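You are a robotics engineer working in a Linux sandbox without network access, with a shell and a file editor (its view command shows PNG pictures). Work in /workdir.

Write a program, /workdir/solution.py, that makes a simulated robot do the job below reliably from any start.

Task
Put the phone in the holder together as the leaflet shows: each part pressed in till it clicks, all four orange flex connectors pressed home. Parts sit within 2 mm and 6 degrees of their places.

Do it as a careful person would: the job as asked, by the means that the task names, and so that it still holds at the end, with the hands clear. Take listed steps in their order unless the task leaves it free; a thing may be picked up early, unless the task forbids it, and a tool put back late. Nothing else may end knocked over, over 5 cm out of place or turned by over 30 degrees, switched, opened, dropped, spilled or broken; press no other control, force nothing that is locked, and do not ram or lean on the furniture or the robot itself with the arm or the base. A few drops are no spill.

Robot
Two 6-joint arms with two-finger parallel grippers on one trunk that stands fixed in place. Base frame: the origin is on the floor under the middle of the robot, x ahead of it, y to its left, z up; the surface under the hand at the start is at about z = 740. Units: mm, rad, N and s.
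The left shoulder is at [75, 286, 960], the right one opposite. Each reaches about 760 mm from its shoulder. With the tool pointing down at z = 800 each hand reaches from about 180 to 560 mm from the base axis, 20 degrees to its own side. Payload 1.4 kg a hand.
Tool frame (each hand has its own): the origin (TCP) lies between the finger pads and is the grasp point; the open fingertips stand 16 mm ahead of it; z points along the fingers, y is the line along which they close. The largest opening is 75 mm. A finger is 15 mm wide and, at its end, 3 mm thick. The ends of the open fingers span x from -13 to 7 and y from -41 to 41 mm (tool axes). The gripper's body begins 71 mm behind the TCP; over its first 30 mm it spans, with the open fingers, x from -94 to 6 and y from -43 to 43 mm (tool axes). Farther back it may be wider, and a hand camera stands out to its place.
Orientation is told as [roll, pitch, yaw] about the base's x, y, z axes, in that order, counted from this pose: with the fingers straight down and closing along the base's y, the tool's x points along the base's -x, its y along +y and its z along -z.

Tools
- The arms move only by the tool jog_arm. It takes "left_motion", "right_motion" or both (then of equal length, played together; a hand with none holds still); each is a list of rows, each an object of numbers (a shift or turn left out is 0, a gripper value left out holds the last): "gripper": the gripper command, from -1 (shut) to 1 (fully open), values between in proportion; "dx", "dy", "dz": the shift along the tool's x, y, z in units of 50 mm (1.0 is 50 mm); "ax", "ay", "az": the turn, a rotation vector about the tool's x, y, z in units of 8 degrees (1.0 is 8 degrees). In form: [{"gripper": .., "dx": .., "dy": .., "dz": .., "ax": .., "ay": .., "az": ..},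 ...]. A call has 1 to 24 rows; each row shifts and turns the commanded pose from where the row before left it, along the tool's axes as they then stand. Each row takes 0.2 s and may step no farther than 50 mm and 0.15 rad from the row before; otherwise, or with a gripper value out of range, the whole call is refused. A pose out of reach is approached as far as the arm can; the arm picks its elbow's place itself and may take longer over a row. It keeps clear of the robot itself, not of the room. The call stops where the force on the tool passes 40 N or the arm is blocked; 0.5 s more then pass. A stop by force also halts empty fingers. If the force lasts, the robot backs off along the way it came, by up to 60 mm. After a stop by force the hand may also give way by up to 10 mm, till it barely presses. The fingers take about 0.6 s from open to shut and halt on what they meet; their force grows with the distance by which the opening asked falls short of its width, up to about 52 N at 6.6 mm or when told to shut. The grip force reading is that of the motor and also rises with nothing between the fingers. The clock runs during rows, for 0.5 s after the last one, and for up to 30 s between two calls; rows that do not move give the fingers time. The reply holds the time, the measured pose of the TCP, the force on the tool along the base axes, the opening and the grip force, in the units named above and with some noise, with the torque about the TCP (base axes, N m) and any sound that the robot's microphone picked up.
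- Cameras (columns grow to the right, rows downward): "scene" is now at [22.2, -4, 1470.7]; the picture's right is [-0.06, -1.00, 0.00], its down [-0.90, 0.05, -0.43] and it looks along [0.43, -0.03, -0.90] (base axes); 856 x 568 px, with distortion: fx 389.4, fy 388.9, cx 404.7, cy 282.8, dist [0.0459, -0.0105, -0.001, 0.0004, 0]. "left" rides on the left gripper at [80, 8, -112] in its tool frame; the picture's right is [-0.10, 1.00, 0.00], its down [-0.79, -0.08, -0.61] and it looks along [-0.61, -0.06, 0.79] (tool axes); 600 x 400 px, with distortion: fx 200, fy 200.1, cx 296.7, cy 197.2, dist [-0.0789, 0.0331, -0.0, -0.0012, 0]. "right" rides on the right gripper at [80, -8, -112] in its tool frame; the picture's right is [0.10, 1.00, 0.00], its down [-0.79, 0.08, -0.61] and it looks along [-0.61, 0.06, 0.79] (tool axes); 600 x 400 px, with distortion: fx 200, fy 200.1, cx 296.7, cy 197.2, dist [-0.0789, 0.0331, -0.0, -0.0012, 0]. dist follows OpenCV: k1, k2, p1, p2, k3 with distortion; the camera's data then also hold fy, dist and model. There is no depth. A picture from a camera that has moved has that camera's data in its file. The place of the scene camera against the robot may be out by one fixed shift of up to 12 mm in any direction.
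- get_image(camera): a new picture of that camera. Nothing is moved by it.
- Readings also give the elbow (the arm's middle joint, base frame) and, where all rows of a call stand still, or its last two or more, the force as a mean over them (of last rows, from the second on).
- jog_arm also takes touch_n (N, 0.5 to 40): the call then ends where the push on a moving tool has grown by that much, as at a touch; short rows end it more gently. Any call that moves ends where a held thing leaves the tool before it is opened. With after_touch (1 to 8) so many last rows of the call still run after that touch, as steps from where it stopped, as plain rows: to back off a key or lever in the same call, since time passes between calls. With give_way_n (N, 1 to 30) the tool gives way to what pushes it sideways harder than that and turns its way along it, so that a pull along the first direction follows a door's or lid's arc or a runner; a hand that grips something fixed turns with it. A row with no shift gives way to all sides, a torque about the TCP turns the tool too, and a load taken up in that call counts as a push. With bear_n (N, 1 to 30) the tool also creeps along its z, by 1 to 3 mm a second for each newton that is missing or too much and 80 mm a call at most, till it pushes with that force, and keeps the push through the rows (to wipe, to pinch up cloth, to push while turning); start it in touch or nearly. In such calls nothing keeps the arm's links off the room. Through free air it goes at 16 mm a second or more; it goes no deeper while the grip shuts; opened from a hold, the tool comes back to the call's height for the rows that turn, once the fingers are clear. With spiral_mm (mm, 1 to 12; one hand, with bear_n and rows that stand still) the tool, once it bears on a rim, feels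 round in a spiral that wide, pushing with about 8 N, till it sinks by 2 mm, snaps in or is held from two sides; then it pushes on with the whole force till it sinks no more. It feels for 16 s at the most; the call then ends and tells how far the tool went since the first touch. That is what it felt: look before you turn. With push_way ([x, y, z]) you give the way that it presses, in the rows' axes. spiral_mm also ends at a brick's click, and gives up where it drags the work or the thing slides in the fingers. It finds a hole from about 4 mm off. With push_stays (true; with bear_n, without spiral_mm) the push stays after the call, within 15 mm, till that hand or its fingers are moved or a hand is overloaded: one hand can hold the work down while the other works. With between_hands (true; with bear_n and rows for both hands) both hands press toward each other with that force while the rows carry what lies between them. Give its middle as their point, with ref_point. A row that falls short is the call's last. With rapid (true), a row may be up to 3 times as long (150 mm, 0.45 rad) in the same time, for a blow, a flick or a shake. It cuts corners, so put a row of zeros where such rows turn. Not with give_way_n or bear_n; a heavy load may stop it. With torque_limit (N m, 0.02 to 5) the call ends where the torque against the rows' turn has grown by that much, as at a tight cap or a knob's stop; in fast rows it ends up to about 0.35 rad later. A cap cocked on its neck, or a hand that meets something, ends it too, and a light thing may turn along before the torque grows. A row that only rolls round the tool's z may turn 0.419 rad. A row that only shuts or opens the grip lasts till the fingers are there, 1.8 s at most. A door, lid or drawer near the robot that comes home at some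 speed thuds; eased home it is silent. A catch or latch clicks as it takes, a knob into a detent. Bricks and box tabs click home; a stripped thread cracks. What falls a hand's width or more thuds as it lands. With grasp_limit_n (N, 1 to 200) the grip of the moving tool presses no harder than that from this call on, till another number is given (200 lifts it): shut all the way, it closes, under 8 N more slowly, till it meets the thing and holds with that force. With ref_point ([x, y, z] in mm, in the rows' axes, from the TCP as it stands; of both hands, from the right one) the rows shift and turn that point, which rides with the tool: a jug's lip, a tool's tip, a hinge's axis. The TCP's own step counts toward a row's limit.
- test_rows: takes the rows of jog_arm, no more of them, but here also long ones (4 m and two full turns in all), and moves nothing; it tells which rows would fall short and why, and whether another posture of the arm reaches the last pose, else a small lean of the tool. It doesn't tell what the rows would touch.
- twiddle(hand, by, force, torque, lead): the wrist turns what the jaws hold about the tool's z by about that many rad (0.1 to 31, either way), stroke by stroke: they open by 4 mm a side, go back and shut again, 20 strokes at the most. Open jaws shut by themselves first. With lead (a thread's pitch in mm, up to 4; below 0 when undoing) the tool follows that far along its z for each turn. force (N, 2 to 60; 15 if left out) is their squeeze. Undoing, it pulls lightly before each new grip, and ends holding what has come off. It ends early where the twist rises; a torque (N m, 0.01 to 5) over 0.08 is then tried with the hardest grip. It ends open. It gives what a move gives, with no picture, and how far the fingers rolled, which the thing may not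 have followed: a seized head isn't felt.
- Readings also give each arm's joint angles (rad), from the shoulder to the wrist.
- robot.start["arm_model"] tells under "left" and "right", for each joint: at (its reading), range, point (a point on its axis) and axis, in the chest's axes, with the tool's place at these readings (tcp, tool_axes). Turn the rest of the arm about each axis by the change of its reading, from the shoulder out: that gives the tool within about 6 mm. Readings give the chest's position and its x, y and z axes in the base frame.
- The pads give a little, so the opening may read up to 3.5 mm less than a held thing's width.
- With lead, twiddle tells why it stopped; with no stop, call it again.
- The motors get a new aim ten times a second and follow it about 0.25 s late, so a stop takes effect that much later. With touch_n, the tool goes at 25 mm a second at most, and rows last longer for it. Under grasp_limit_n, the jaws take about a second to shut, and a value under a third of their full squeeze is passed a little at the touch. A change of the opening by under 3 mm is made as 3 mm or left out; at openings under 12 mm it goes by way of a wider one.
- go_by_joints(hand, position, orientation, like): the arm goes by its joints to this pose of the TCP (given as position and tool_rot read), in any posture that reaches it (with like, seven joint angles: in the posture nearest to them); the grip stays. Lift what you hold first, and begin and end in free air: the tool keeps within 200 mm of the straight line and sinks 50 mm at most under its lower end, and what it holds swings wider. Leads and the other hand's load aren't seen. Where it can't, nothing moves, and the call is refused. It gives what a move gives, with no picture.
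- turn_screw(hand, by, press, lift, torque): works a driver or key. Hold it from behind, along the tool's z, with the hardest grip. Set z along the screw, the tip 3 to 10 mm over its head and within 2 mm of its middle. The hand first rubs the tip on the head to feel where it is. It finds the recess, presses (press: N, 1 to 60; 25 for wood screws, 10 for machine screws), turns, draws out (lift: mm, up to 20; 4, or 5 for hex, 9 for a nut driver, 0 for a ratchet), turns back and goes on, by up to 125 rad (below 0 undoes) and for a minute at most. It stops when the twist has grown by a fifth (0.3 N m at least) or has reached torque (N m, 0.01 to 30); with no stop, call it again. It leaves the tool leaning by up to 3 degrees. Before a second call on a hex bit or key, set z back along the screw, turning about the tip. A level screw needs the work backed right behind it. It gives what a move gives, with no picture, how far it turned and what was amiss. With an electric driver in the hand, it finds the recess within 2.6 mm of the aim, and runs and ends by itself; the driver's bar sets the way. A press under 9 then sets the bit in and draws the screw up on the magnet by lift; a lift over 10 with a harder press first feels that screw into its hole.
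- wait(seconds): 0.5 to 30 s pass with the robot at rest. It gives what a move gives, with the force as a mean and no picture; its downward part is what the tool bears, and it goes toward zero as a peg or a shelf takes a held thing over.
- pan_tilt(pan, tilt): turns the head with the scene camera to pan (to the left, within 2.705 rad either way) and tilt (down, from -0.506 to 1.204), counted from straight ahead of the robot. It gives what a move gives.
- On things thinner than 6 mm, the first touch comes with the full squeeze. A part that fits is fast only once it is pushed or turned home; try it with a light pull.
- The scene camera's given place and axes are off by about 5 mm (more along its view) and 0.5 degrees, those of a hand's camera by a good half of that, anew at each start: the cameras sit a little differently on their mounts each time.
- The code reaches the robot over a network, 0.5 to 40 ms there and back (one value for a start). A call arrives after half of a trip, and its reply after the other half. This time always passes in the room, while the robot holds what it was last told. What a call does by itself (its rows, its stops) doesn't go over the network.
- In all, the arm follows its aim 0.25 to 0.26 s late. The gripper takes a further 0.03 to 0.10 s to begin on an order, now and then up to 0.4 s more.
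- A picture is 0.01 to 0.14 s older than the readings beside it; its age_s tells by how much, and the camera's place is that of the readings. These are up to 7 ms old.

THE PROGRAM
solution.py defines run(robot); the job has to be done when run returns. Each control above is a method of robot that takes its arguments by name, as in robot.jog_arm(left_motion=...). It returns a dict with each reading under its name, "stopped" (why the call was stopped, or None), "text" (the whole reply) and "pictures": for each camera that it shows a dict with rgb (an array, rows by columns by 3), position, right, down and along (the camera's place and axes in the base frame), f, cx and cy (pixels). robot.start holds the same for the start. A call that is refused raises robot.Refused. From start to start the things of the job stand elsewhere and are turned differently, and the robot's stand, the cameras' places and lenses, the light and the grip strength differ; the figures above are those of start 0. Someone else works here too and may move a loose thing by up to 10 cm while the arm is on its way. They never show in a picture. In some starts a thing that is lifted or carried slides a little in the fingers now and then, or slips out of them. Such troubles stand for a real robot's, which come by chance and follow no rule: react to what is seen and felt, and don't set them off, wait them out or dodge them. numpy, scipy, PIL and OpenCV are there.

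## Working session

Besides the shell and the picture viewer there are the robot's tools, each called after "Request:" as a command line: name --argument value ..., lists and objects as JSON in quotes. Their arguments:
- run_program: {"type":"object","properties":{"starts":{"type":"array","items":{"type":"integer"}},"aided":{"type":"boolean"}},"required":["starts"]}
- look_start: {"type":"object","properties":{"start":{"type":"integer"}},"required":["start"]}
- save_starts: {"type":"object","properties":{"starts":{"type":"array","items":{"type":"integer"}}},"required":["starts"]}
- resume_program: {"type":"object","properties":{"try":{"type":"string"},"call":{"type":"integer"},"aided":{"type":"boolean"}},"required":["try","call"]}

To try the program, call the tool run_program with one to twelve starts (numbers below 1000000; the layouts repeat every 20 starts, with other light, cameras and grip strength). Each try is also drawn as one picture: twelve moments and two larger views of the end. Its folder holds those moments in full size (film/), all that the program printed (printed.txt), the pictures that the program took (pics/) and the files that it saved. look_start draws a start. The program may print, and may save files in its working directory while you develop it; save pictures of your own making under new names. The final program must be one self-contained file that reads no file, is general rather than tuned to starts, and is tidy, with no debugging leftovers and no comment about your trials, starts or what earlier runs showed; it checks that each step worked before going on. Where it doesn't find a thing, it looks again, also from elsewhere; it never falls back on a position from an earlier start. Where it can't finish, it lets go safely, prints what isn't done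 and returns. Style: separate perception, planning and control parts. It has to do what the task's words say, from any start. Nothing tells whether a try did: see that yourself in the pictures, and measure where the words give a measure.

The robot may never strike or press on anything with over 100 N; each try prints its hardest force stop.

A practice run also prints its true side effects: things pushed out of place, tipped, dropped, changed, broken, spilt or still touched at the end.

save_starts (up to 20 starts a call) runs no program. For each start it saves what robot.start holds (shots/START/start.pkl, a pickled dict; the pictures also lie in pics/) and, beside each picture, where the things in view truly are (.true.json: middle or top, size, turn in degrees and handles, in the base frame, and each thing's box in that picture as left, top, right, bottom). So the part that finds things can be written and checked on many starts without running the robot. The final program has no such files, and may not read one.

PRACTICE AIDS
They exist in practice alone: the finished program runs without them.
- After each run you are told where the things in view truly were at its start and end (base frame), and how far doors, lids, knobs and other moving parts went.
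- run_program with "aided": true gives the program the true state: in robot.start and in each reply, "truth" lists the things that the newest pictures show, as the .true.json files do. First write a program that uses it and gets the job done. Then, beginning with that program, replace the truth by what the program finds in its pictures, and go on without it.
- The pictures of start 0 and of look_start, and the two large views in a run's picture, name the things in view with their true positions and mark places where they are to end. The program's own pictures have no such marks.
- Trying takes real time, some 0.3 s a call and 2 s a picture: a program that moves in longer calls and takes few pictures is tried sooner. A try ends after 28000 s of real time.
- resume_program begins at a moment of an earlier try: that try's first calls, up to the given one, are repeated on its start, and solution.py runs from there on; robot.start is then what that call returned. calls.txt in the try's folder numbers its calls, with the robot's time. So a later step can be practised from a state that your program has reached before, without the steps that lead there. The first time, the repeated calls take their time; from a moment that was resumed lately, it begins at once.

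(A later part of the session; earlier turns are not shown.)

```bash
cd /workdir && cat src/a_head.py src/a_model.py src/a_place.py
```

```text
import functools
import itertools
import math
from collections import namedtuple

import cv2
import numpy as np
from scipy.spatial.transform import Rotation

# ---------------------------------------------------------------------------
# What the things look like (mm).  The workplace frame has its origin on the
# table under the middle of the phone; x points away from the robot, y left.
# ---------------------------------------------------------------------------

SIDE_SHADE = 0.6
PIXEL_TRUST = 0.3
PALETTE = dict(
    sheet=(85, 135, 180), line=(103, 153, 196), mat=(85, 175, 145), plate=(170, 164, 165),
    yellow=(215, 170, 45), navy=(58, 62, 88), dark=(58, 55, 55), floor=(182, 173, 167),
    steel=(160, 152, 145), lilac=(190, 140, 215), pale=(170, 160, 180),
    grey=(92, 87, 90), orange=(222, 118, 35), white=(220, 212, 205), black=(36, 34, 34),
    finger=(42, 44, 44), pad=(66, 70, 68), red=(225, 75, 68), blue=(52, 100, 180), ring=(165, 158, 152),
    lens=(24, 22, 26), tin=(215, 205, 198), copper=(215, 130, 75), brass=(185, 150, 55),
    ivory=(225, 212, 185), olive=(120, 95, 38), gold=(190, 145, 55), pcb=(35, 105, 62),
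    coal=(66, 62, 64), ash=(104, 98, 100), tape=(170, 115, 40), body=(175, 165, 160),
    spot=(110, 85, 60), print=(150, 145, 142))


def block(colour, x, y, length, width, z0, z1, radius=0, wall=0):
    """A slab given by its middle and its size."""
    return colour, x - length / 2, x + length / 2, y - width / 2, y + width / 2, z0, z1, radius, wall


def disc(colour, x, y, diameter, z0, z1):
    return block(colour, x, y, diameter, diameter, z0, z1, diameter)


def corners(x, y):
    return [(x, y), (-x, y), (-x, -y), (x, -y)]


def shield(colour, length, width):
    return [block(colour, 0, 0, length, width, 0, 2)] + [
        block("spot", x, y, 1, 1, 2, 2) for x, y in corners(length / 2 - 2, width / 2 - 2)]


def board(colour, length, width, x, y):
    return [block(colour, 0, 0, length, width, 0, BOARD)] + [
        disc(shade, *corner, size, BOARD, BOARD)
        for corner in corners(x, y) for shade, size in (("ivory", 3.6), ("lens", 1.8))]


def plate(length, width, radius):
    """Corners of a plate whose two corners on the +y side (radius < 0: -y side) are round."""
    size, angles = abs(radius), np.linspace(0, math.pi / 2, 5)
    arc = np.c_[length / 2 - size + size * np.cos(angles), width / 2 - size + size * np.sin(angles)]
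    rim = np.r_[arc, arc[::-1] * (-1, 1), [(-length / 2, -width / 2), (length / 2, -width / 2)]]
    return rim * np.sign(radius)


def fence(x, y, length, width):
    return block("steel", x, y, length + 1.9, width + 1.9, BOARD, BOARD + 1.2, 0, 0.5)


def socket(x, y, length):
    return [block("gold", x, y, length, 2.8, BOARD, BOARD + 1.1),
            block("lens", x, y, length, 0.9, BOARD + 1.1, BOARD + 1.1)]


MAT, POST, FLOOR, BOARD = 3.0, 10.0, 16.8, 1.2
SHAPES = {
    "light sensor": [block("red", 0, 0, 9, 6, 0, 3), disc("lens", 2, 0, 2.2, 3, 3),
                     disc("lens", -2, 0, 2.2, 3, 3)],
    "selfie camera": [block("dark", 0, 0, 6, 6, 0, 2.6), disc("ring", 0, 0, 5.3, 2.6, 3.3),
                      disc("lens", 0, 0, 3, 3.3, 3.3)],
    "earpiece": [block("body", 0, 0, 13, 6, 0, 3.1), block("grey", 0, 0, 9.2, 3.1, 3.1, 3.1)],
    "logic board": board("pcb", 58, 37, 26.4, 15.9) + [
        fence(21.7, 7.05, 10, 16), fence(0.5, 6, 20, 18), fence(-20.3, 9.9, 12, 12),
        fence(-21.7, -8.45, 8, 8),
        block("gold", -20.3, 9.9, 9.6, 9.6, BOARD, BOARD), block("gold", -21.7, -8.45, 6.7, 6.7, BOARD, BOARD),
        block("dark", 21.5, 9.25, 6.7, 7.8, BOARD, 1.8), block("dark", 20.6, 2.1, 3.5, 3.3, BOARD, 1.8),
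        block("dark", 0.5, 8.5, 13.7, 8.8, BOARD, 1.8), block("dark", -1.4, 0.45, 7.6, 3.5, BOARD, 1.8),
        *socket(22, -13.05, 7.6), *socket(4.6, -13.05, 15.6), *socket(-10.1, -13.05, 5.6)],
    "tin shield": shield("tin", 10, 16),
    "copper shield": shield("copper", 20, 18),
    "wide-angle camera": [block("blue", 0, 0, 8, 8, 0, 3.3), disc("dark", 0, 0, 6.4, 3.3, 4.1),
                          disc("lens", 0, 0, 4.4, 4.1, 4.1)],
    "main camera": [block("body", 0, 0, 12, 12, 0, 3.6), disc("dark", 0, 0, 9.4, 3.6, 4.3),
                    disc("lens", 0, 0, 6, 4.3, 4.3)],
    "port board": board("blue", 26, 27, 10, 11) + [
        fence(0, 0.15, 15, 9), block("dark", 0, 1.5, 10.6, 4.5, BOARD, 1.6),
        block("dark", -1.5, -2.7, 5.7, 2, BOARD, 1.6), *socket(0, 9.1, 9.7),
        block("body", 0, -10.05, 8.2, 6.6, BOARD, 3.6)],
    "brass shield": shield("brass", 15, 9),
    "vibration motor": [disc("ring", 0, 0, 10, 0, 3), disc("grey", 0, 0, 7.2, 3, 3)],
    "earphone jack": [block("ivory", 0, 0, 6, 12, 0, 4)] + [
        block("olive", 0, y, 4.6, 1.1, 4, 4) for y in (-3.4, 0, 3.4)],
    "loudspeaker": [block("dark", 0, 0, 15, 23, 0, 3.6), block("ring", 0, 0, 10.2, 14.6, 3.6, 3.6),
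                    block("grey", 0, 0, 5.8, 10, 3.6, 3.6)],
    "pouch battery": [block("dark", 0, 0, 58, 76, 0, 5), block("yellow", 0, 36, 58, 4, 5, 5)],
    "speaker cover": [("coal", plate(74, 34, -10), 0, 1)],
    "camera cover": [("coal", plate(74, 52, 10), 0, 1), block("ash", 9.9, -4, 28.8, 36, 1, 1),
                     block("mat", -18.85, -3.75, 13.7, 31.5, 1, 1)]}

# The leaflet's order.  For each part: what it sits on, its seat there (x, y, z), and in how
# many turns about its upright axis it looks and fits the same.
STEPS = [
    ("light sensor", None, (-19, 75.75, FLOOR), 2), ("selfie camera", None, (0, 75.75, FLOOR), 4),
    ("earpiece", None, (20.1, 75.75, FLOOR), 2), ("logic board", None, (0, 51.4, FLOOR), 1),
    ("tin shield", "logic board", (21.7, 7.05, BOARD), 2), ("copper shield", "logic board", (0.5, 6, BOARD), 2),
    ("wide-angle camera", "logic board", (-21.7, -8.45, BOARD), 4),
    ("main camera", "logic board", (-20.3, 9.9, BOARD), 4), ("port board", None, (0, -65.9, FLOOR), 1),
    ("brass shield", "port board", (0, 0.15, BOARD), 2), ("vibration motor", None, (27.35, -58.3, FLOOR), 12),
    ("earphone jack", None, (21.57, -72.25, FLOOR), 2), ("loudspeaker", None, (-24.5, -64.6, FLOOR), 2),
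    ("pouch battery", None, (0, -8.9, FLOOR), 1), ("speaker cover", None, (0, -65, 21), 1),
    ("camera cover", None, (0, 56, 21), 1)]

# Flex connectors: what they hang on, their hinge there (x, y, z, turn), width and open angle.
CONNECTORS = [("display connector", None, (4.4, 30.7, 19.5, 0), 16, 2.09),
              ("fingerprint connector", None, (-10.1, 30.7, 19.5, 0), 6, 2.09),
              ("port connector", None, (-0.2, -48.8, 20.2, math.pi), 10, 2.09),
              ("battery connector", "pouch battery", (21.5, 38, 3.5, 0), 8, 1.66)]
FLAP_LENGTH, PLUG_AT = 11.3, 7.5

# A finger from its tip up, in tool axes: x and z of its near and far edge, then how far its
# inner face and the outer side of its near and far edge stand off the opening.
FINGER = np.array([(6, 16.1, -4.5, 16, 0.1, 2.6, 2.6), (5.8, -9.6, -18.9, 1.8, 0.3, 7.7, 6),
                   (5.7, -27.4, -37.7, -20, 1.5, 15, 11), (5.3, -48.5, -60, -40, 2.8, 24.2, 16)])
SHUT_OVERLAP = 2.25
HOLDER = [('plate', -55.1, 55.1, -101.25, 101.25, 3, 13.47), ('yellow', 37.71, 44.74, 51.28, 64.75, 13.47, 18),
 ('yellow', -44.74, -37.71, 51.28, 64.75, 13.47, 18), ('yellow', 37.71, 44.74, -64.75, -51.28, 13.47, 18),
 ('yellow', -44.74, -37.71, -64.75, -51.28, 13.47, 18), ('yellow', -13.78, 13.78, 82.85, 89.89, 13.47, 18),
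 ('yellow', -13.78, 13.78, -89.89, -82.85, 13.47, 18), ('navy', -37, 37, -82.15, 82.15, 13.47, 19.51, 9.45, 1.51),
 ('dark', -36.2, 36.2, -81.45, 81.45, 16.79, 16.79, 9.05), ('floor', -30.17, 30.17, -50.28, 70.39, 16.79, 16.79),
 ('pale', -12.27, 11.97, 46.25, 66.16, 16.79, 16.79), ('grey', -27.45, -15.38, 55.3, 67.37, 16.79, 16.79),
 ('dark', 17.29, 27.25, -43.34, 24.94, 16.79, 16.79), ('dark', -27.45, -19.41, -43.34, 24.94, 16.79, 16.79),
 ('lilac', 15.28, 25.24, -14.28, -8.35, 16.79, 16.79), ('lilac', 15.28, 25.24, -40.52, -34.49, 16.79, 16.79),
 ('lilac', -27.45, -17.4, -14.28, -8.35, 16.79, 16.79),
 ('orange', [[12.47, 30.17], [-3.72, 30.17], [-3.72, -19.61], [4.93, -19.61], [12.47, -8.25]], 16.79, 16.79),
 ('orange', [[4.93, -15.08], [-3.72, -15.08], [-5.13, -22.12], [-5.13, -47.76], [4.93, -47.76]], 16.79, 16.79),
 ('orange', -13.27, -7.24, 11.97, 30.17, 16.79, 16.79), ('white', 0.9, 11.16, 3.82, 13.88, 16.79, 16.79),
 ('steel', 29.76, 30.57, -47.26, 70.39, 16.79, 19.1), ('steel', -30.87, -30.06, -47.26, 70.39, 16.79, 19.1),
 ('steel', -30.17, 30.17, 70.59, 71.29, 16.79, 18.9), ('steel', -30.17, 30.17, 29.76, 32.18, 16.79, 19.41),
 ('steel', -30.17, 30.17, -50.58, -47.46, 16.79, 19.1), ('steel', 32.58, 33.58, -50.78, 60.83, 16.79, 17.09),
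 ('steel', 12.57, 27.65, 71.39, 80.14, 16.79, 18, 0, 0.45), ('steel', -4.32, 4.32, 71.39, 80.14, 16.79, 18, 0, 0.45),
 ('steel', -24.74, -13.27, 71.39, 80.14, 16.79, 18, 0, 0.45),
 ('steel', 21.22, 33.48, -64.55, -52.08, 16.79, 18.1, 6.13, 0.5),
 ('steel', 17.19, 25.94, -79.33, -65.16, 16.79, 18.1, 0, 0.5),
 ('steel', -33.08, -15.89, -77.32, -51.88, 16.79, 18.1, 0, 0.45), ('black', 13.47, 14.48, -80.44, -52.59, 16.79, 17.7),
 ('black', -14.48, -13.47, -80.44, -52.59, 16.79, 17.7)]
MATS = [('mat', -144.39, 94.72, 125.18, 323.77, 0, 3), ('mat', -144.39, 94.72, -323.77, -125.18, 0, 3)]
POSTS = [(-114.8, 274.9, 5, 6.3, 4.2), (-114.8, 215.3, -6.5, 9.2, 4.4), (-114.7, 155.1, 8, 4.3, 4.3), (-61.9, 157.9, 7, 14.1, 12.8), (-62.04, 225.03, -7.5, 7.1, 11.3), (-62.04, 289.79, 9.7, 8.4, 8.4), (-12.2, 224.6, -5, 5.7, 5.7), (45.3, 173, -5, 40.6, 26), (47.26, 275.51, -1, 52, 36), (-112.11, -165.91, 11, 18, 19), (-111.91, -229.66, -7.5, 10.6, 5.9), (-112.11, -288.58, 0, 7, 7), (-55.1, -166.81, -6.5, 10.3, 16.2), (-55, -239.61, 8.1, 4.9, 8.1), (42.23, -184.01, 3, 40, 53), (42.23, -288.58, -4, 52, 24)]
GRID = ([block("line", -10.2 + 50 * k, 0, 0.8, 690, 0, 0) for k in range(-3, 4)]
        + [block("line", 0, -10.4 + 50 * k, 330, 0.8, 0, 0) for k in range(-6, 8)])
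WORKPLACE = (-160, 115, -335, 335)
LEVER = np.array([1, 1, 1, 150, 150, 150])
TABLE = 740.0
```

```bash
cd /workdir && cat src/b_render.py src/c_align.py
```

```text
# ---------------------------------------------------------------------------
# Geometry
# ---------------------------------------------------------------------------

def rotation(vector):
    """Rotation matrix of a rotation vector."""
    return cv2.Rodrigues(np.asarray(vector, float))[0]


def rotation_vector(matrix):
    return Rotation.from_matrix(matrix).as_rotvec()


def pose(position=(0, 0, 0), axes=np.eye(3)):
    """4 x 4 transform from a position and a matrix whose columns are the axes."""
    result = np.eye(4)
    result[:3, :3], result[:3, 3] = axes, position
    return result


def flat_pose(x, y, z, yaw=0.0):
    return pose((x, y, z), rotation((0, 0, yaw)))


def inverse(transform):
    return pose(-transform[:3, :3].T @ transform[:3, 3], transform[:3, :3].T)


def apply(transform, points):
    return np.asarray(points, float) @ transform[:3, :3].T + transform[:3, 3]


def nudged(transform, twist):
    """The pose shifted by twist[:3] and turned by twist[3:] about its origin (outer axes)."""
    return pose(transform[:3, 3] + twist[:3], rotation(twist[3:]) @ transform[:3, :3])


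def twist_between(start, end):
    """The twist that nudges the pose start into the pose end."""
    return np.r_[end[:3, 3] - start[:3, 3], rotation_vector(end[:3, :3] @ start[:3, :3].T)]


def yaw_of(transform):
    return math.atan2(transform[1, 0] - transform[0, 1], transform[0, 0] + transform[1, 1])


def tilt_of(transform):
    return math.acos(min(1.0, transform[2, 2]))


def wrapped(angle, period=2 * math.pi):
    return (angle + period / 2) % period - period / 2


def unit(vector):
    return np.asarray(vector, float) / (np.linalg.norm(vector) + 1e-12)


def outline(x0, x1, y0, y1, radius=0.0):
    """Counter-clockwise corners of a rectangle, rounded by radius."""
    if not radius:
        return np.array([(x1, y1), (x0, y1), (x0, y0), (x1, y0)], float)
    radius = min(max(radius, 0.01), (x1 - x0) / 2, (y1 - y0) / 2)
    angles = (np.arange(4) + 0.5) * math.pi / 8
    centres = outline(x0 + radius, x1 - radius, y0 + radius, y1 - radius)
    return np.concatenate([
        centre + radius * np.c_[np.cos(angles + k * math.pi / 2), np.sin(angles + k * math.pi / 2)]
        for k, centre in enumerate(centres)])


# ---------------------------------------------------------------------------
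# Perception: drawing the models as a camera would see them
# ---------------------------------------------------------------------------

class Mesh:
    """Coloured quadrilaterals, built from slabs.

    A slab is (colour, x0, x1, y0, y1, z0, z1[, corner radius[, wall]]), or
    (colour, corners, z0, z1) for any convex outline.  A wall makes it a fence.
    """

    def __init__(self, slabs):
        quads, colours = [], []
        for colour, *size in slabs:
            top = np.array(PALETTE[colour] if isinstance(colour, str) else colour, float)
            for quad, is_side in self._faces(size):
                quads.append(quad)
                colours.append(top * SIDE_SHADE if is_side else top)
        self.quads = np.array(quads, float)
        self.colours = np.array(colours)
        diagonals = self.quads[:, 2:] - self.quads[:, :2]
        self.normals = np.cross(diagonals[:, 0], diagonals[:, 1])
        self.levels = self.quads[:, :, 2].mean(1)

    @staticmethod
    def _faces(size):
        hole = None
        if len(size) == 3:
            rim, z0, z1 = np.array(size[0], float), size[1], size[2]
        else:
            x0, x1, y0, y1, z0, z1, radius, wall = (*size, 0, 0)[:8]
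            rim = outline(x0, x1, y0, y1, radius)
            if wall:
                hole = outline(x0 + wall, x1 - wall, y0 + wall, y1 - wall,
                               max(radius - wall, 0.01) if radius else 0)
        count = len(rim)
        heights = np.linspace(z0, z1, math.ceil((z1 - z0) / 1.5) + 1) if z1 > z0 else []
        for loop in [rim] if hole is None else [rim, hole[::-1]]:
            for a, b in zip(loop, np.roll(loop, -1, 0)):
                for low, high in zip(heights, heights[1:]):
                    yield [(*a, low), (*b, low), (*b, high), (*a, high)], True
        if hole is None:
            for k in range(1, count - 1, 2):
                fan = (0, k, k + 1, min(k + 2, count - 1))
                yield [(*rim[i], z1) for i in fan], False
                if z1 > z0:
                    yield [(*rim[i], z0) for i in fan[::-1]], False
        else:
            for k in range(count):
                yield [(*p, z1) for p in (rim[k - 1], rim[k], hole[k], hole[k - 1])], False


Body = namedtuple("Body", "mesh pose")


def clip_near(quad, near=15.0):
    """The piece of a polygon (camera axes) that lies in front of the camera."""
    kept = []
    for a, b in zip(quad, np.roll(quad, -1, 0)):
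        if a[2] >= near:
            kept.append(a)
        if (a[2] >= near) != (b[2] >= near):
            kept.append(a + (b - a) * (near - a[2]) / (b[2] - a[2]))
    return np.array(kept)


def draw(lens, camera, window, bodies, marked=(), overlay=(), fine=4):
    """Picture of the bodies in a window (left, top, right, bottom) of an ideal camera.

    Faces are painted from the lowest up, then the overlay (colour, points in camera
    axes).  The fourth channel tells how much of each pixel the marked bodies cover.
    """
    left, top, right, bottom = window
    canvas = np.empty(((bottom - top) * fine, (right - left) * fine, 4), np.uint8)
    cv2.rectangle(canvas, (0, 0), canvas.shape[1::-1], (*PALETTE["sheet"], 0), -1)
    quads, colours, levels = [np.zeros((0, 4, 3))], [np.zeros((0, 4))], [np.zeros(0)]
    for body, mark in [(b, 0) for b in bodies] + [(b, 255) for b in marked]:
        mesh = body.mesh
        to_body = inverse(body.pose) @ camera
        facing = np.einsum("ij,ij->i", mesh.normals, to_body[:3, 3] - mesh.quads[:, 0]) > 0
        quads.append((mesh.quads[facing] - to_body[:3, 3]) @ to_body[:3, :3])
        colours.append(np.c_[mesh.colours[facing], np.full(facing.sum(), mark)])
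        leaning = 20.0 * (body.pose[2, 2] < 0.995)
        levels.append(mesh.levels[facing] * np.sign(to_body[2, 3]) + body.pose[2, 3] + leaning)
    quads, colours, levels = map(np.concatenate, (quads, colours, levels))

    def to_canvas(points):
        pixels = (lens.project(points) - (left - 0.5, top - 0.5)) * fine - 0.5
        return np.rint(pixels * 16).astype(np.int32)

    ahead = quads[:, :, 2] >= 15.0
    whole = ahead.all(1)
    corners = to_canvas(np.where(whole[:, None, None], quads, 1.0))
    inside = ((corners.max(1) >= 0) & (corners.min(1) <= np.array(canvas.shape[1::-1]) * 16)).all(1)
    shown = np.flatnonzero(np.where(whole, inside, ahead.any(1)))
    colours = colours.tolist()
    for k in shown[np.argsort(levels[shown].round(3), kind="stable")]:
        polygon = corners[k] if whole[k] else to_canvas(clip_near(quads[k]))
        cv2.fillConvexPoly(canvas, polygon, colours[k], cv2.LINE_8, 4)
    for colour, points in overlay:
        cv2.fillConvexPoly(canvas, cv2.convexHull(to_canvas(points)), (*PALETTE[colour], 0), cv2.LINE_8, 4)
    small = cv2.resize(canvas, (right - left, bottom - top), interpolation=cv2.INTER_AREA)
    return small.astype(np.float32)


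class Lens:
    """An ideal pinhole camera; blur is the width of its edges in pixels."""

    def __init__(self, f, centre, size, blur):
        self.f, self.centre, self.size, self.blur = f, np.array(centre, float), size, blur

    def reduced(self, factor):
        size = (self.size[0] // factor, self.size[1] // factor)
        return Lens(self.f / factor, (self.centre + 0.5) / factor - 0.5, size, max(self.blur / factor, 0.3))

    def project(self, points):
        return points[..., :2] / np.maximum(points[..., 2:], 1e-3) * self.f + self.centre

    def rays(self, pixels):
        plane = (np.asarray(pixels, float) - self.centre) / self.f
        return np.concatenate([plane, np.ones_like(plane[..., :1])], -1)

    def window(self, points, margin):
        """Window round points (camera axes), or None where they are out of view."""
        if (points[:, 2] < 20).any():
            return None
        pixels = self.project(points)
        low = np.maximum(np.floor(pixels.min(0) - margin), 0)
        high = np.minimum(np.ceil(pixels.max(0) + margin), self.size)
        return tuple(int(v) for v in (*low, *high)) if (high - low > 7).all() else None


def straighten(picture, rows=None, blur=0.8):
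    """The top rows of a picture without distortion: its lens, its pixels and which are valid."""
    height, width = picture["rgb"].shape[:2]
    lens = Lens(float(picture["f"]), (picture["cx"], picture["cy"]), (width, rows or height), blur)
    ideal = np.array([[lens.f, 0, lens.centre[0]], [0, lens.f, lens.centre[1]], [0, 0, 1]])
    real = ideal.copy()
    real[1, 1] = picture.get("fy", lens.f)
    across, down = cv2.initUndistortRectifyMap(
        real, np.array(picture.get("dist", np.zeros(5)), float), None, ideal, lens.size, cv2.CV_32FC1)
    image = cv2.remap(np.float32(picture["rgb"]), across, down, cv2.INTER_CUBIC,
                      borderMode=cv2.BORDER_REPLICATE)
    return lens, image, np.float32((across > 1) & (across < width - 2) & (down > 1) & (down < height - 2))


def camera_of(picture):
    """The pose that the robot gives for a picture's camera, in its base frame."""
    u, _, v = np.linalg.svd(np.array([picture["right"], picture["down"], picture["along"]], float).T)
    return pose(picture["position"], u @ v)


def finger_faces(opening, mount):
    """The fingers as an overlay for a camera mounted at that pose in the tool frame."""
    faces, to_camera = [], inverse(mount)
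    camera_side = math.copysign(1, mount[1, 3])
    for side in (-camera_side, camera_side):
        rings = np.array([[(xn, inner, zn), (xf, inner, zf), (xf, far, zf), (xn, near, zn)]
                          for xn, zn, xf, zf, inner, near, far in FINGER])
        rings[..., 1] = side * (rings[..., 1] + opening / 2)
        rings = apply(to_camera, rings)
        faces += [("finger", rings[k:k + 2].reshape(-1, 3)) for k in range(len(rings) - 1)]
        if side * mount[1, 3] < opening / 2:
            faces += [("pad", rings[k:k + 2, :2].reshape(-1, 3)) for k in range(len(rings) - 1)]
    return faces


def smooth(image, sigma):
    return cv2.GaussianBlur(image, (0, 0), sigma, borderType=cv2.BORDER_REPLICATE)


def crop(image, window):
    return image[window[1]:window[3], window[0]:window[2]]


def compare(seen, drawn, usable, span):
    """Match a drawing to a picture, letting brightness and contrast vary over span pixels.

    Returns the residual, the local contrast factor and a robust weight.
    """
    weight = usable[..., None]
    total = smooth(usable, span)[..., None] + 1e-4
    seen = seen - smooth(seen * weight, span) / total
    drawn = drawn - smooth(drawn * weight, span) / total
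    channels = np.ones((1, 3), np.float32)
    shared = smooth(cv2.transform(seen * drawn, channels) * usable, span)
    own = smooth(cv2.transform(drawn * drawn, channels) * usable, span)
    contrast = np.clip((shared + 30.0) / (own + 30.0), 0.0, 2.5)
    residual = seen - contrast[..., None] * drawn
    misfit = smooth(cv2.transform(residual * residual, channels) * usable, 0.5 * span)
    return residual, contrast, usable / (misfit + 40.0)
class View:
    """A straightened picture with its camera's pose in the workplace frame."""

    def __init__(self, lens, image, valid, camera, fingers=()):
        self.lens, self.image, self.valid, self.camera, self.fingers = lens, image, valid, camera, fingers
        self.whole = (0, 0, *lens.size)

    def reduced(self, factor):
        lens = self.lens.reduced(factor)
        rows, columns = lens.size[1] * factor, lens.size[0] * factor
        image, valid = (cv2.resize(layer[:rows, :columns], lens.size, interpolation=cv2.INTER_AREA)
                        for layer in (self.image, self.valid))
        return View(lens, image, np.float32(valid > 0.99), self.camera, self.fingers)

    def pixels(self, points):
        return self.lens.project(apply(inverse(self.camera), points))

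    def on_plane(self, pixels, plane):
        """Where the rays through pixels meet the xy plane of the pose plane."""
        rays = self.lens.rays(pixels) @ self.camera[:3, :3].T
        normal, eye = plane[:3, 2], self.camera[:3, 3]
        slope = rays @ normal
        reach = (plane[:3, 3] - eye) @ normal / np.where(np.abs(slope) < 0.05, -0.05, slope)
        return eye + rays * np.clip(reach, 20.0, 1500.0)[..., None]

    def window(self, points, margin):
        return self.lens.window(apply(inverse(self.camera), points), margin)

    def clear_of_fingers(self, margin):
        """Mask of the valid pixels that lie at least margin pixels off the fingers."""
        clear = np.ones(self.valid.shape, np.uint8)
        for _, points in self.fingers:
            cv2.fillConvexPoly(clear, cv2.convexHull(np.int32(self.lens.project(points) * 16)), 0, cv2.LINE_8, 4)
        return self.valid * cv2.erode(clear, np.ones((2 * margin + 1,) * 2, np.uint8))

    def over(self, x0, x1, y0, y1):
        """Mask of the pixels that look at this rectangle of the table."""
        width, height = self.lens.size
        spots = self.on_plane(np.dstack(np.meshgrid(np.arange(width), np.arange(height))), pose())
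        x, y, z = np.moveaxis(spots, -1, 0)
        return np.float32((x > x0) & (x < x1) & (y > y0) & (y < y1) & (np.abs(z) < 1))

    def seen(self, window, soften=0.0):
        return smooth(crop(self.image, window), soften) if soften else crop(self.image, window)

    def drawn(self, window, bodies, marked=(), soften=0.0):
        """What a window should show, and the marked bodies' share of each of its pixels."""
        drawing = draw(self.lens, self.camera, window, bodies, marked, self.fingers)
        drawing = smooth(drawing, math.hypot(self.lens.blur, soften))
        return np.ascontiguousarray(drawing[..., :3]), drawing[..., 3] / 255


def camera_pull(view, bodies, usable, soften, span, cell):
    """Normal equations for the twist of the camera that makes the drawing match the picture."""
    drawn = view.drawn(view.whole, bodies, soften=soften)[0]
    residual, contrast, weight = compare(view.seen(view.whole, soften), drawn, usable, span)
    across = cv2.Scharr(drawn, -1, 1, 0, scale=1 / 32)
    down = cv2.Scharr(drawn, -1, 0, 1, scale=1 / 32)
    channels = np.ones((1, 3), np.float32)
    rows, columns = usable.shape[0] // cell, usable.shape[1] // cell

    def pooled(a, b, factor):
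        product = (cv2.transform(a * b, channels) * factor)[:rows * cell, :columns * cell]
        return cv2.resize(product, (columns, rows), interpolation=cv2.INTER_AREA).ravel()

    once = weight * contrast * (cell * cell * PIXEL_TRUST)
    twice = once * contrast
    uu, uv, vv = pooled(across, across, twice), pooled(across, down, twice), pooled(down, down, twice)
    ru, rv = pooled(across, residual, once), pooled(down, residual, once)
    cells = np.flatnonzero(uu + vv > 1e-4)
    pixels = np.c_[cells % columns, cells // columns] * cell + (cell - 1) / 2
    arms = view.on_plane(pixels, pose((0, 0, POST))) - view.camera[:3, 3]
    axes = view.camera[:3, :3]
    local = arms @ axes
    flows = []
    for k in (0, 1):
        shift = (axes[:, k] - np.outer(local[:, k] / local[:, 2], axes[:, 2])) * view.lens.f / local[:, 2:]
        flows.append(np.c_[shift, np.cross(arms, shift)])
    ju, jv = flows
    mixed = (ju.T * uv[cells]) @ jv
    matrix = (ju.T * uu[cells]) @ ju + mixed + mixed.T + (jv.T * vv[cells]) @ jv
    return matrix, ju.T @ ru[cells] + jv.T @ rv[cells]


def track(view, bodies, doubt, factors):
    """Move the view's camera till the bodies are drawn where the picture shows them.

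    doubt is the covariance of the camera's pose beforehand, factors the reductions of the
    picture to work through.  Returns the information matrix that the picture gives.
    """
    start, stiffness = view.camera, np.linalg.inv(doubt)
    for factor in factors:
        small = view.reduced(factor)
        usable = small.clear_of_fingers(2 if factor == 1 else 1) * small.over(*WORKPLACE)
        for _ in range(4 if factor == 1 else 6):
            matrix, force = camera_pull(small, bodies, usable, 0.9 * (factor > 1), 4, max(4 // factor, 1))
            step = np.linalg.solve(matrix + stiffness, force - stiffness @ twist_between(start, small.camera))
            view.camera = small.camera = nudged(small.camera, step)
            if np.linalg.norm(step * LEVER) < 0.12 * factor ** 1.5:
                break
    return matrix


def fit(residuals, start, steps, spread, rounds=5, centre=None):
    """Gauss-Newton fit of a few numbers to pictures.

    residuals(values) lists, for each picture, (seen, drawn, usable, span).  The values are
    expected within spread of centre.  Returns the values and their covariance.
    """
    values, steps = np.array(start, float), np.asarray(steps, float)
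    centre = values.copy() if centre is None else centre
    stiffness = np.diag(np.asarray(spread, float) ** -2.0)
    for _ in range(rounds):
        matrix, force = stiffness.copy(), stiffness @ (centre - values)
        shifted = [[residuals(values + sign * step) for sign in (1, -1)] for step in np.diag(steps)]
        for k, (seen, drawn, usable, span) in enumerate(residuals(values)):
            residual, contrast, weight = compare(seen, drawn, usable, span)
            root = np.sqrt(weight * PIXEL_TRUST)[..., None]
            slopes = np.array([((plus[k][1] - minus[k][1]) * (root * contrast[..., None])).ravel()
                               for plus, minus in shifted]) / (2 * steps[:, None])
            matrix += slopes @ slopes.T
            force += slopes @ (residual * root).ravel()
        change = np.linalg.solve(matrix, force)
        values += change / max(1.0, np.abs(change / steps).max() / 5)
        if np.abs(change / steps).max() < 0.1:
            break
    return values, np.linalg.inv(matrix)
```

```bash
cd /workdir && cat src/d_arm.py src/e_world.py
```

```text
# ---------------------------------------------------------------------------
# Control: one arm
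# ---------------------------------------------------------------------------

TOOL_DOWN = np.diag([-1.0, 1.0, -1.0])
TIP = 16.0
UP = np.array([0.0, 0.0, 1.0])
MOVING_JOINTS = [0, 1, 3, 4, 5, 6]
FRICTION = np.array([3.3, 3.3, 0.8, 7.5, 8.0, 6.5]) / 1000     # how far each joint trails its command
RUN_UP = np.array([9, 12, 8, -22, 20, 20]) / 1000              # a last stretch that takes up all play
RUN_UP_LENGTH = 7.5


class Trouble(Exception):
    """A step did not go as planned."""


def tool_pose(tip, yaw=0.0, lean=0.0):
    """The tool with the middle of its fingertips at tip, turned by yaw, leaning ahead by lean."""
    axes = rotation((0, 0, yaw)) @ rotation((0, -lean, 0)) @ TOOL_DOWN
    return pose(np.asarray(tip, float) - TIP * axes[:, 2], axes)


def tip_of(tool):
    return apply(tool, (0, 0, TIP))


def shifted(transform, shift):
    return pose(shift) @ transform


def raised(transform, height):
    return shifted(transform, height * UP)


class Kinematics:
    """The arm's chain of joints, as the robot describes it, in the base frame."""

    def __init__(self, model, chest):
        self.zero = np.array(model["at"], float)[MOVING_JOINTS]
        self.limits = np.array(model["range"], float)[MOVING_JOINTS].T
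        self.points = apply(chest, model["point"])[MOVING_JOINTS]
        self.axes = np.array([unit(chest[:3, :3] @ model["axis"][k]) for k in MOVING_JOINTS])
        u, _, v = np.linalg.svd(np.array(model["tool_axes"], float).T)
        self.tool = chest @ pose(model["tcp"], u @ v)

    def forward(self, joints):
        """The tool's pose and its Jacobian."""
        turn, shift, axes, points = np.eye(3), np.zeros(3), np.empty((6, 3)), np.empty((6, 3))
        for k, angle in enumerate(joints - self.zero):
            axes[k], points[k] = turn @ self.axes[k], turn @ self.points[k] + shift
            turn = turn @ rotation(self.axes[k] * angle)
            shift = points[k] - turn @ self.points[k]
        tool = pose(shift, turn) @ self.tool
        return tool, np.vstack([np.cross(axes, tool[:3, 3] - points).T, axes.T])

    def solve(self, goal, joints, forward=None):
        """Joint angles near the given ones that reach goal, and by how much they miss it."""
        before = math.inf
        for _ in range(40):
            tool, jacobian = (forward or self.forward)(joints)
            miss = twist_between(tool, goal) * LEVER
            distance = np.linalg.norm(miss)
            if distance < 0.005 or abs(before - distance) < 0.01 * distance:
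                break
            before, jacobian = distance, jacobian * LEVER[:, None]
            step = np.linalg.solve(jacobian.T @ jacobian + 9 * np.eye(6), jacobian.T @ miss)
            joints = np.clip(joints + step / max(1.0, np.abs(step).max() / 0.5), *self.limits)
        return joints, distance


class Calibration:
    """Where the tool truly is in the workplace at given joint readings; learnt from each look.

    A Kalman filter over the joints' play, offsets, sag and scale, the pose of the arm's
    foot, and a shift of the tool.
    """

    SPREAD = np.r_[[0.003] * 6, [0.04] * 6, [0.04] * 6, [0.015] * 6, [25] * 3, [0.02] * 3, [1.5] * 3]
    MIDDLE = np.array([0.4, 0.7, 1.7, 0.7, 1.57, 0.4])

    def __init__(self, kinematics, workplace):
        self.kinematics, self.to_workplace = kinematics, inverse(workplace)
        self.state, self.covariance = np.zeros(len(self.SPREAD)), np.diag(self.SPREAD ** 2)
        self.last_joints = self.MIDDLE

    def _terms(self, joints):
        """For each joint, the factors of its play, offset, sag and scale."""
        tool, jacobian = self.kinematics.forward(joints)
        to_weight = tool[:3, :3] @ (-30, 0, -130)
        load = (jacobian[2] + jacobian[3] * to_weight[1] - jacobian[4] * to_weight[0]) / 300
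        return np.array([np.exp(-np.abs(joints - self.last_joints) / 0.15), np.ones(6), load, joints - self.MIDDLE])

    def forward(self, joints):
        """The tool's true pose and its Jacobian, in the workplace frame."""
        errors = (self._terms(joints) * self.state[:24].reshape(4, 6)).sum(0)
        tool, jacobian = self.kinematics.forward(joints + errors)
        foot = pose(self.state[24:27], rotation(self.state[27:30])) @ self.to_workplace
        return foot @ tool @ pose(self.state[30:]), (foot[:3, :3] @ jacobian.reshape(2, 3, 6)).reshape(6, 6)

    def expect(self, joints, mount):
        """The camera's expected pose, the covariance of that, and its slope by the state."""
        kept = np.r_[self._terms(joints)[0], np.ones(27)]
        self.state, self.last_joints = self.state * kept, joints
        self.covariance = self.covariance * np.outer(kept, kept) + np.diag((1 - kept ** 2) * self.SPREAD ** 2)
        self.covariance[:6, :6] += np.eye(6) * 0.001 ** 2
        tool, jacobian = self.forward(joints)
        camera = tool @ mount
        by_joint = jacobian_at(jacobian, camera[:3, 3] - tool[:3, 3])
        by_foot = jacobian_at(np.eye(6), camera[:3, 3] - self.state[24:27])
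        by_tool = np.vstack([tool[:3, :3], np.zeros((3, 3))])
        slope = np.hstack([by_joint * factors for factors in self._terms(joints)] + [by_foot, by_tool])
        return camera, slope @ self.covariance @ slope.T, slope

    def learn(self, slope, surprise, noise):
        gain = self.covariance @ slope.T @ np.linalg.inv(slope @ self.covariance @ slope.T + noise)
        self.state = self.state + gain @ surprise
        self.covariance = self.covariance - gain @ slope @ self.covariance
        self.covariance = (self.covariance + self.covariance.T) / 2


def jacobian_at(jacobian, offset):
    """The Jacobian of a point that rides at this offset from the one it was given for."""
    return np.vstack([jacobian[:3] + np.cross(jacobian[3:].T, offset).T, jacobian[3:]])


def gripper_row(opening):
    return {"gripper": float(np.clip(opening / 37.5 - 1, -1, 1))}


class Arm:
    """Moves one arm by true poses in the workplace frame."""

    def __init__(self, robot, side):
        self.robot, self.side = robot, side
        start = robot.start
        chest = pose(start["chest position"], np.array(start["chest axes"], float).T)
        self.kinematics = Kinematics(start["arm_model"][side], chest)
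        self.calibration = Calibration(self.kinematics, pose((0, 0, TABLE)))
        self.take_reading(start)
        self.command = self.joints
        self.lead = FRICTION * np.sign(RUN_UP)
        self.mount = self.given_mount = inverse(self.read_pose) @ camera_of(start["pictures"][side])
        self.blur = 0.8
        self.sounds, self.way_out, self.due = [], [], []

    def take_reading(self, reply):
        axes = Rotation.from_euler("xyz", reply[self.side + "_tool_rot"]).as_matrix() @ TOOL_DOWN
        self.read_pose = pose(reply[self.side + "_position"], axes)
        guess = np.array(reply[self.side + "_joint angles"], float)[MOVING_JOINTS]
        self.joints = self.kinematics.solve(self.read_pose, guess)[0]
        self.opening = float(reply[self.side + "_gripper_width"])
        self.force = np.array(reply[self.side + "_force"], float)

    @property
    def tool(self):
        return self.calibration.forward(self.joints)[0]

    def joints_for(self, goal, near=None):
        return self.kinematics.solve(goal, self.joints if near is None else near, self.calibration.forward)

    def joints_along(self, goals, stride):
        """Joint angles, a row apart: the way out if one is due, then straight through these poses."""
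        path, self.due = [self.joints] + self.due, []
        start = self.calibration.forward(path[-1])[0]
        for goal in goals:
            twist = twist_between(start, goal)
            count = max(1, math.ceil(max(np.linalg.norm(twist[:3]) / stride, np.linalg.norm(twist[3:]) / 0.13)))
            for k in range(count):
                joints, miss = self.joints_for(nudged(start, twist * (k + 1) / count), path[-1])
                path.append(joints)
            if miss > 5.0:
                raise Trouble(f"the {self.side} arm cannot reach {tip_of(goal).round()}")
            start = goal
        return path[1:]

    def rows_through(self, path):
        """Rows that take the commanded pose through these joint angles in turn."""
        rows, here = [], self.kinematics.forward(self.command)[0]
        for joints in path:
            start, there = here, self.kinematics.forward(joints)[0]
            twist = twist_between(start, there)
            count = max(1, math.ceil(max(np.linalg.norm(twist[:3]) / 49, np.linalg.norm(twist[3:]) / 0.148)))
            for k in range(count):
                step = inverse(here) @ nudged(start, twist * (k + 1) / count)
                values = np.r_[step[:3, 3] / 50, np.degrees(rotation_vector(step[:3, :3])) / 8]
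                rows.append(dict(zip(("dx", "dy", "dz", "ax", "ay", "az"), map(float, values))))
                here = here @ step
        return rows

    def play(self, rows, **options):
        for first in range(0, len(rows), 24):
            reply = self.robot.jog_arm(**{self.side + "_motion": rows[first:first + 24]}, **options)
            self.take_reading(reply)
            if reply.get("heard"):
                self.sounds.append(reply["heard"])
            if reply["stopped"]:
                self.command = self.joints
                raise Trouble(f"the {self.side} arm stopped: {reply['stopped']}")

    def run(self, path, rest=1, opening=None):
        """Command these joint angles in turn, changing the opening on the way if one is given."""
        rows = self.rows_through(path) + [{}] * rest
        if opening is not None:
            rows[0] = {**rows[0], **gripper_row(opening)}
        self.play(rows)
        self.command = path[-1]

    def move(self, *goals, stride=40.0, **options):
        """Go straight through poses, leading each joint by its friction at the end."""
        path = [self.joints] + self.joints_along(goals, stride)
        travel = path[-1] - path[max(len(path) - 3, 0)]
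        path[-1] = path[-1] + self.lead - FRICTION * np.sign(RUN_UP) + FRICTION * np.clip(travel / 0.008, -1, 1)
        self.run(path[1:], **options)

    def approach(self, goal, via=(), way=UP, tolerance=math.inf, tries=4, stride=40.0, **options):
        """Come down on goal from way, with all joints ending in the same direction each time.

        The command's lead is learnt from each attempt.  Returns the fingertips' error.
        """
        *path, last = self.joints_along([*via, shifted(goal, RUN_UP_LENGTH * way)], stride)
        joints, miss = self.joints_for(goal, last)
        if miss > 0.5:
            raise Trouble(f"the {self.side} arm cannot reach {tip_of(goal).round()}")
        jacobian = jacobian_at(self.calibration.forward(joints)[1], TIP * goal[:3, 2])[:3]
        run_up = RUN_UP + np.linalg.pinv(jacobian) @ (-RUN_UP_LENGTH * way - jacobian @ RUN_UP)
        for _ in range(tries):
            aim = joints + self.lead
            self.run(path + [aim - run_up * share for share in (1, 1, 2 / 3, 1 / 3, 0)], **options)
            self.way_out = [aim] + [joints - self.lead - run_up * share for share in (0.3, 1)]
            error = tip_of(self.tool) - tip_of(goal)
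            self.lead = self.lead + (joints - self.joints) * (0.9 if np.linalg.norm(error) > 2 else 0.5)
            if np.linalg.norm(error * (1, 1, 0.7)) < tolerance:
                break
            path = self.way_out[1:]
        return error

    def leave(self):
        """Begin the next motion by going back the way that the last approach came."""
        self.due = self.way_out

    def push_on(self, depth):
        """Carry the command straight down by depth, beyond whatever the fingers rest on."""
        here = self.kinematics.forward(self.command)[0]
        down = -self.calibration.to_workplace[2, :3]
        count = math.ceil(abs(depth) / 2.5)
        self.run([self.kinematics.solve(shifted(here, down * depth * (k + 1) / count), self.command)[0]
                  for k in range(count)], rest=0)

    def grip(self, opening, **options):
        self.play([gripper_row(opening)], **options)
# ---------------------------------------------------------------------------
# Perception: the workplace as known so far
# ---------------------------------------------------------------------------

USABLE_ROWS = 224
FLAT = np.eye(6)[[0, 1, 5]]


class Part:
    """A loose part.  Its pose is that of the middle of its underside, None while unknown."""

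    def __init__(self, name, base, seat, turns):
        self.name, self.base, self.seat_on_base, self.turns = name, base, pose(seat), turns
        self.mesh = Mesh(SHAPES[name])
        high = self.mesh.quads.max((0, 1))
        self.size = high * (2, 2, 1)
        self.flank = SHAPES[name][0][-1 if len(SHAPES[name][0]) == 4 else 6]
        self.box = np.array([(x, y, z) for x, y in corners(*high[:2]) for z in (0, high[2])])
        self.pose, self.done = None, False

    @property
    def seat(self):
        return self.base.pose @ self.seat_on_base if self.base else self.seat_on_base

    def bodies(self, at):
        return [Body(self.mesh, at)]


class Connector:
    """A flap that swings about the x axis of its hinge and lies along +y when home."""

    def __init__(self, name, base, hinge, width, angle):
        self.name, self.base, self.hinge_on_base, self.angle = name, base, flat_pose(*hinge), angle
        self.width, self.done = width, False
        self.mesh = Mesh([block("orange", 0, FLAP_LENGTH / 2, width, FLAP_LENGTH, -0.3, -0.1),
                          block("black", 0, PLUG_AT, width - 2, 1.4, -1.3, -0.3)])

    @property
    def hinge(self):
        return self.base.pose @ self.hinge_on_base if self.base else self.hinge_on_base

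    def body(self, base_pose=np.eye(4)):
        return Body(self.mesh, base_pose @ self.hinge_on_base @ pose(axes=rotation((self.angle, 0, 0))))


class World:
    def __init__(self):
        posts = [("mat", apply(flat_pose(x, y, 0, math.radians(turn)), np.c_[corners(a / 2, b / 2), [0] * 4])[:, :2],
                  MAT, POST) for x, y, turn, a, b in POSTS]
        self.fixed = Body(Mesh(HOLDER + MATS + GRID + posts), pose())
        self.parts = {}
        for name, base, seat, turns in STEPS:
            self.parts[name] = Part(name, self.parts.get(base), seat, turns)
        self.connectors = {name: Connector(name, self.parts.get(base), *rest) for name, base, *rest in CONNECTORS}

    def bodies_of(self, part, at):
        return [Body(part.mesh, at)] + [flap.body(at) for flap in self.connectors.values() if flap.base is part]

    def bodies(self, without=None):
        bodies = [self.fixed] + [flap.body() for flap in self.connectors.values() if flap.base is None]
        for part in self.parts.values():
            if part.pose is not None and part is not without:
                bodies += self.bodies_of(part, part.pose)
        return bodies


def snapshot(arm):
    """A view from the hand's camera, at the pose that the arm's calibration expects."""
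    picture = arm.robot.get_image(camera=arm.side)["pictures"][arm.side]
    arm.read_pose = camera_of(picture) @ inverse(arm.given_mount)
    arm.joints = arm.kinematics.solve(arm.read_pose, arm.joints)[0]
    view = View(*straighten(picture, USABLE_ROWS, arm.blur), arm.tool @ arm.mount,
                finger_faces(arm.opening or -SHUT_OVERLAP, arm.mount))
    view.opening = arm.opening or -SHUT_OVERLAP
    return view


def look(arm, world, view=None):
    """Take a picture, find the camera's true pose in it, and teach that to the arm."""
    view = view or snapshot(arm)
    expected, doubt, slope = arm.calibration.expect(arm.joints, arm.mount)
    view.camera = expected
    rough = np.sqrt(np.diag(doubt)[:3].max()) > 4
    information = track(view, world.bodies(), 4 * doubt, (8, 4, 2, 1) if rough else (4, 2, 1))
    noise = 2 * np.linalg.inv(information + np.diag(LEVER ** 2) * 1e-4) + np.diag((0.03 / LEVER) ** 2)
    view.surprise = twist_between(expected, view.camera)
    arm.calibration.learn(slope, view.surprise, noise)
    return view


def fit_mount(arm, views, bodies):
    """Find how the camera sits on the hand, and its blur, from the fingers in these views."""
    window = (176, 152, 424, 212)
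    for soften, rounds in ((3.0, 4), (1.2, 3), (0.0, 5)):
        def residuals(twist):
            for view in views:
                view.fingers = finger_faces(view.opening, nudged(arm.given_mount, twist))
                yield view.seen(window, soften), view.drawn(window, bodies, soften=soften)[0], crop(view.valid, window), 5 + 2 * soften
        twist = fit(lambda twist: list(residuals(twist)), twist_between(arm.given_mount, arm.mount),
                    (0.4 + soften / 3) / LEVER, np.r_[[2.5] * 3, [0.004] * 3], rounds, np.zeros(6))[0]
        remount(arm, nudged(arm.given_mount, twist))

    def misfit(blur):
        for view in views:
            view.lens.blur = blur
        return sum((compare(*pair)[0] ** 2).sum() for pair in residuals(twist))
    arm.blur = min(np.arange(0.4, 2.0, 0.1), key=misfit)


def remount(arm, mount):
    """Take a better pose of the camera on the hand, keeping what was learnt of the camera."""
    arm.calibration.state[30:] += arm.mount[:3, 3] - mount[:3, 3]
    arm.mount = mount


def fit_part(world, part, views, basis=FLAT, spread=(2, 2, 0.1), softenings=(1.5, 0.0)):
    """Refine a part's pose along the twists in basis (its own axes); returns their covariance."""
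    start, others = part.pose, world.bodies(part)
    reach = np.linalg.norm(part.size) / 2
    steps = 0.3 / (np.linalg.norm(basis[:, :3], axis=1) + reach * np.linalg.norm(basis[:, 3:], axis=1))
    values = np.zeros(len(basis))

    def posed(values):
        return start @ nudged(pose(), values @ basis)

    for soften in softenings:
        frames = []
        for view in views:
            window = view.window(apply(posed(values), part.box), 6 + 2 * soften)
            if window:
                frames.append((view, window, view.seen(window, soften)))

        def residuals(values):
            return [(seen, view.drawn(window, others, world.bodies_of(part, posed(values)), soften)[0],
                     crop(view.valid, window), 4 + 2 * soften) for view, window, seen in frames]
        values, covariance = fit(residuals, values, steps * (1 + soften), spread, 5, np.zeros(len(basis)))
    part.pose = posed(values)
    return covariance
```

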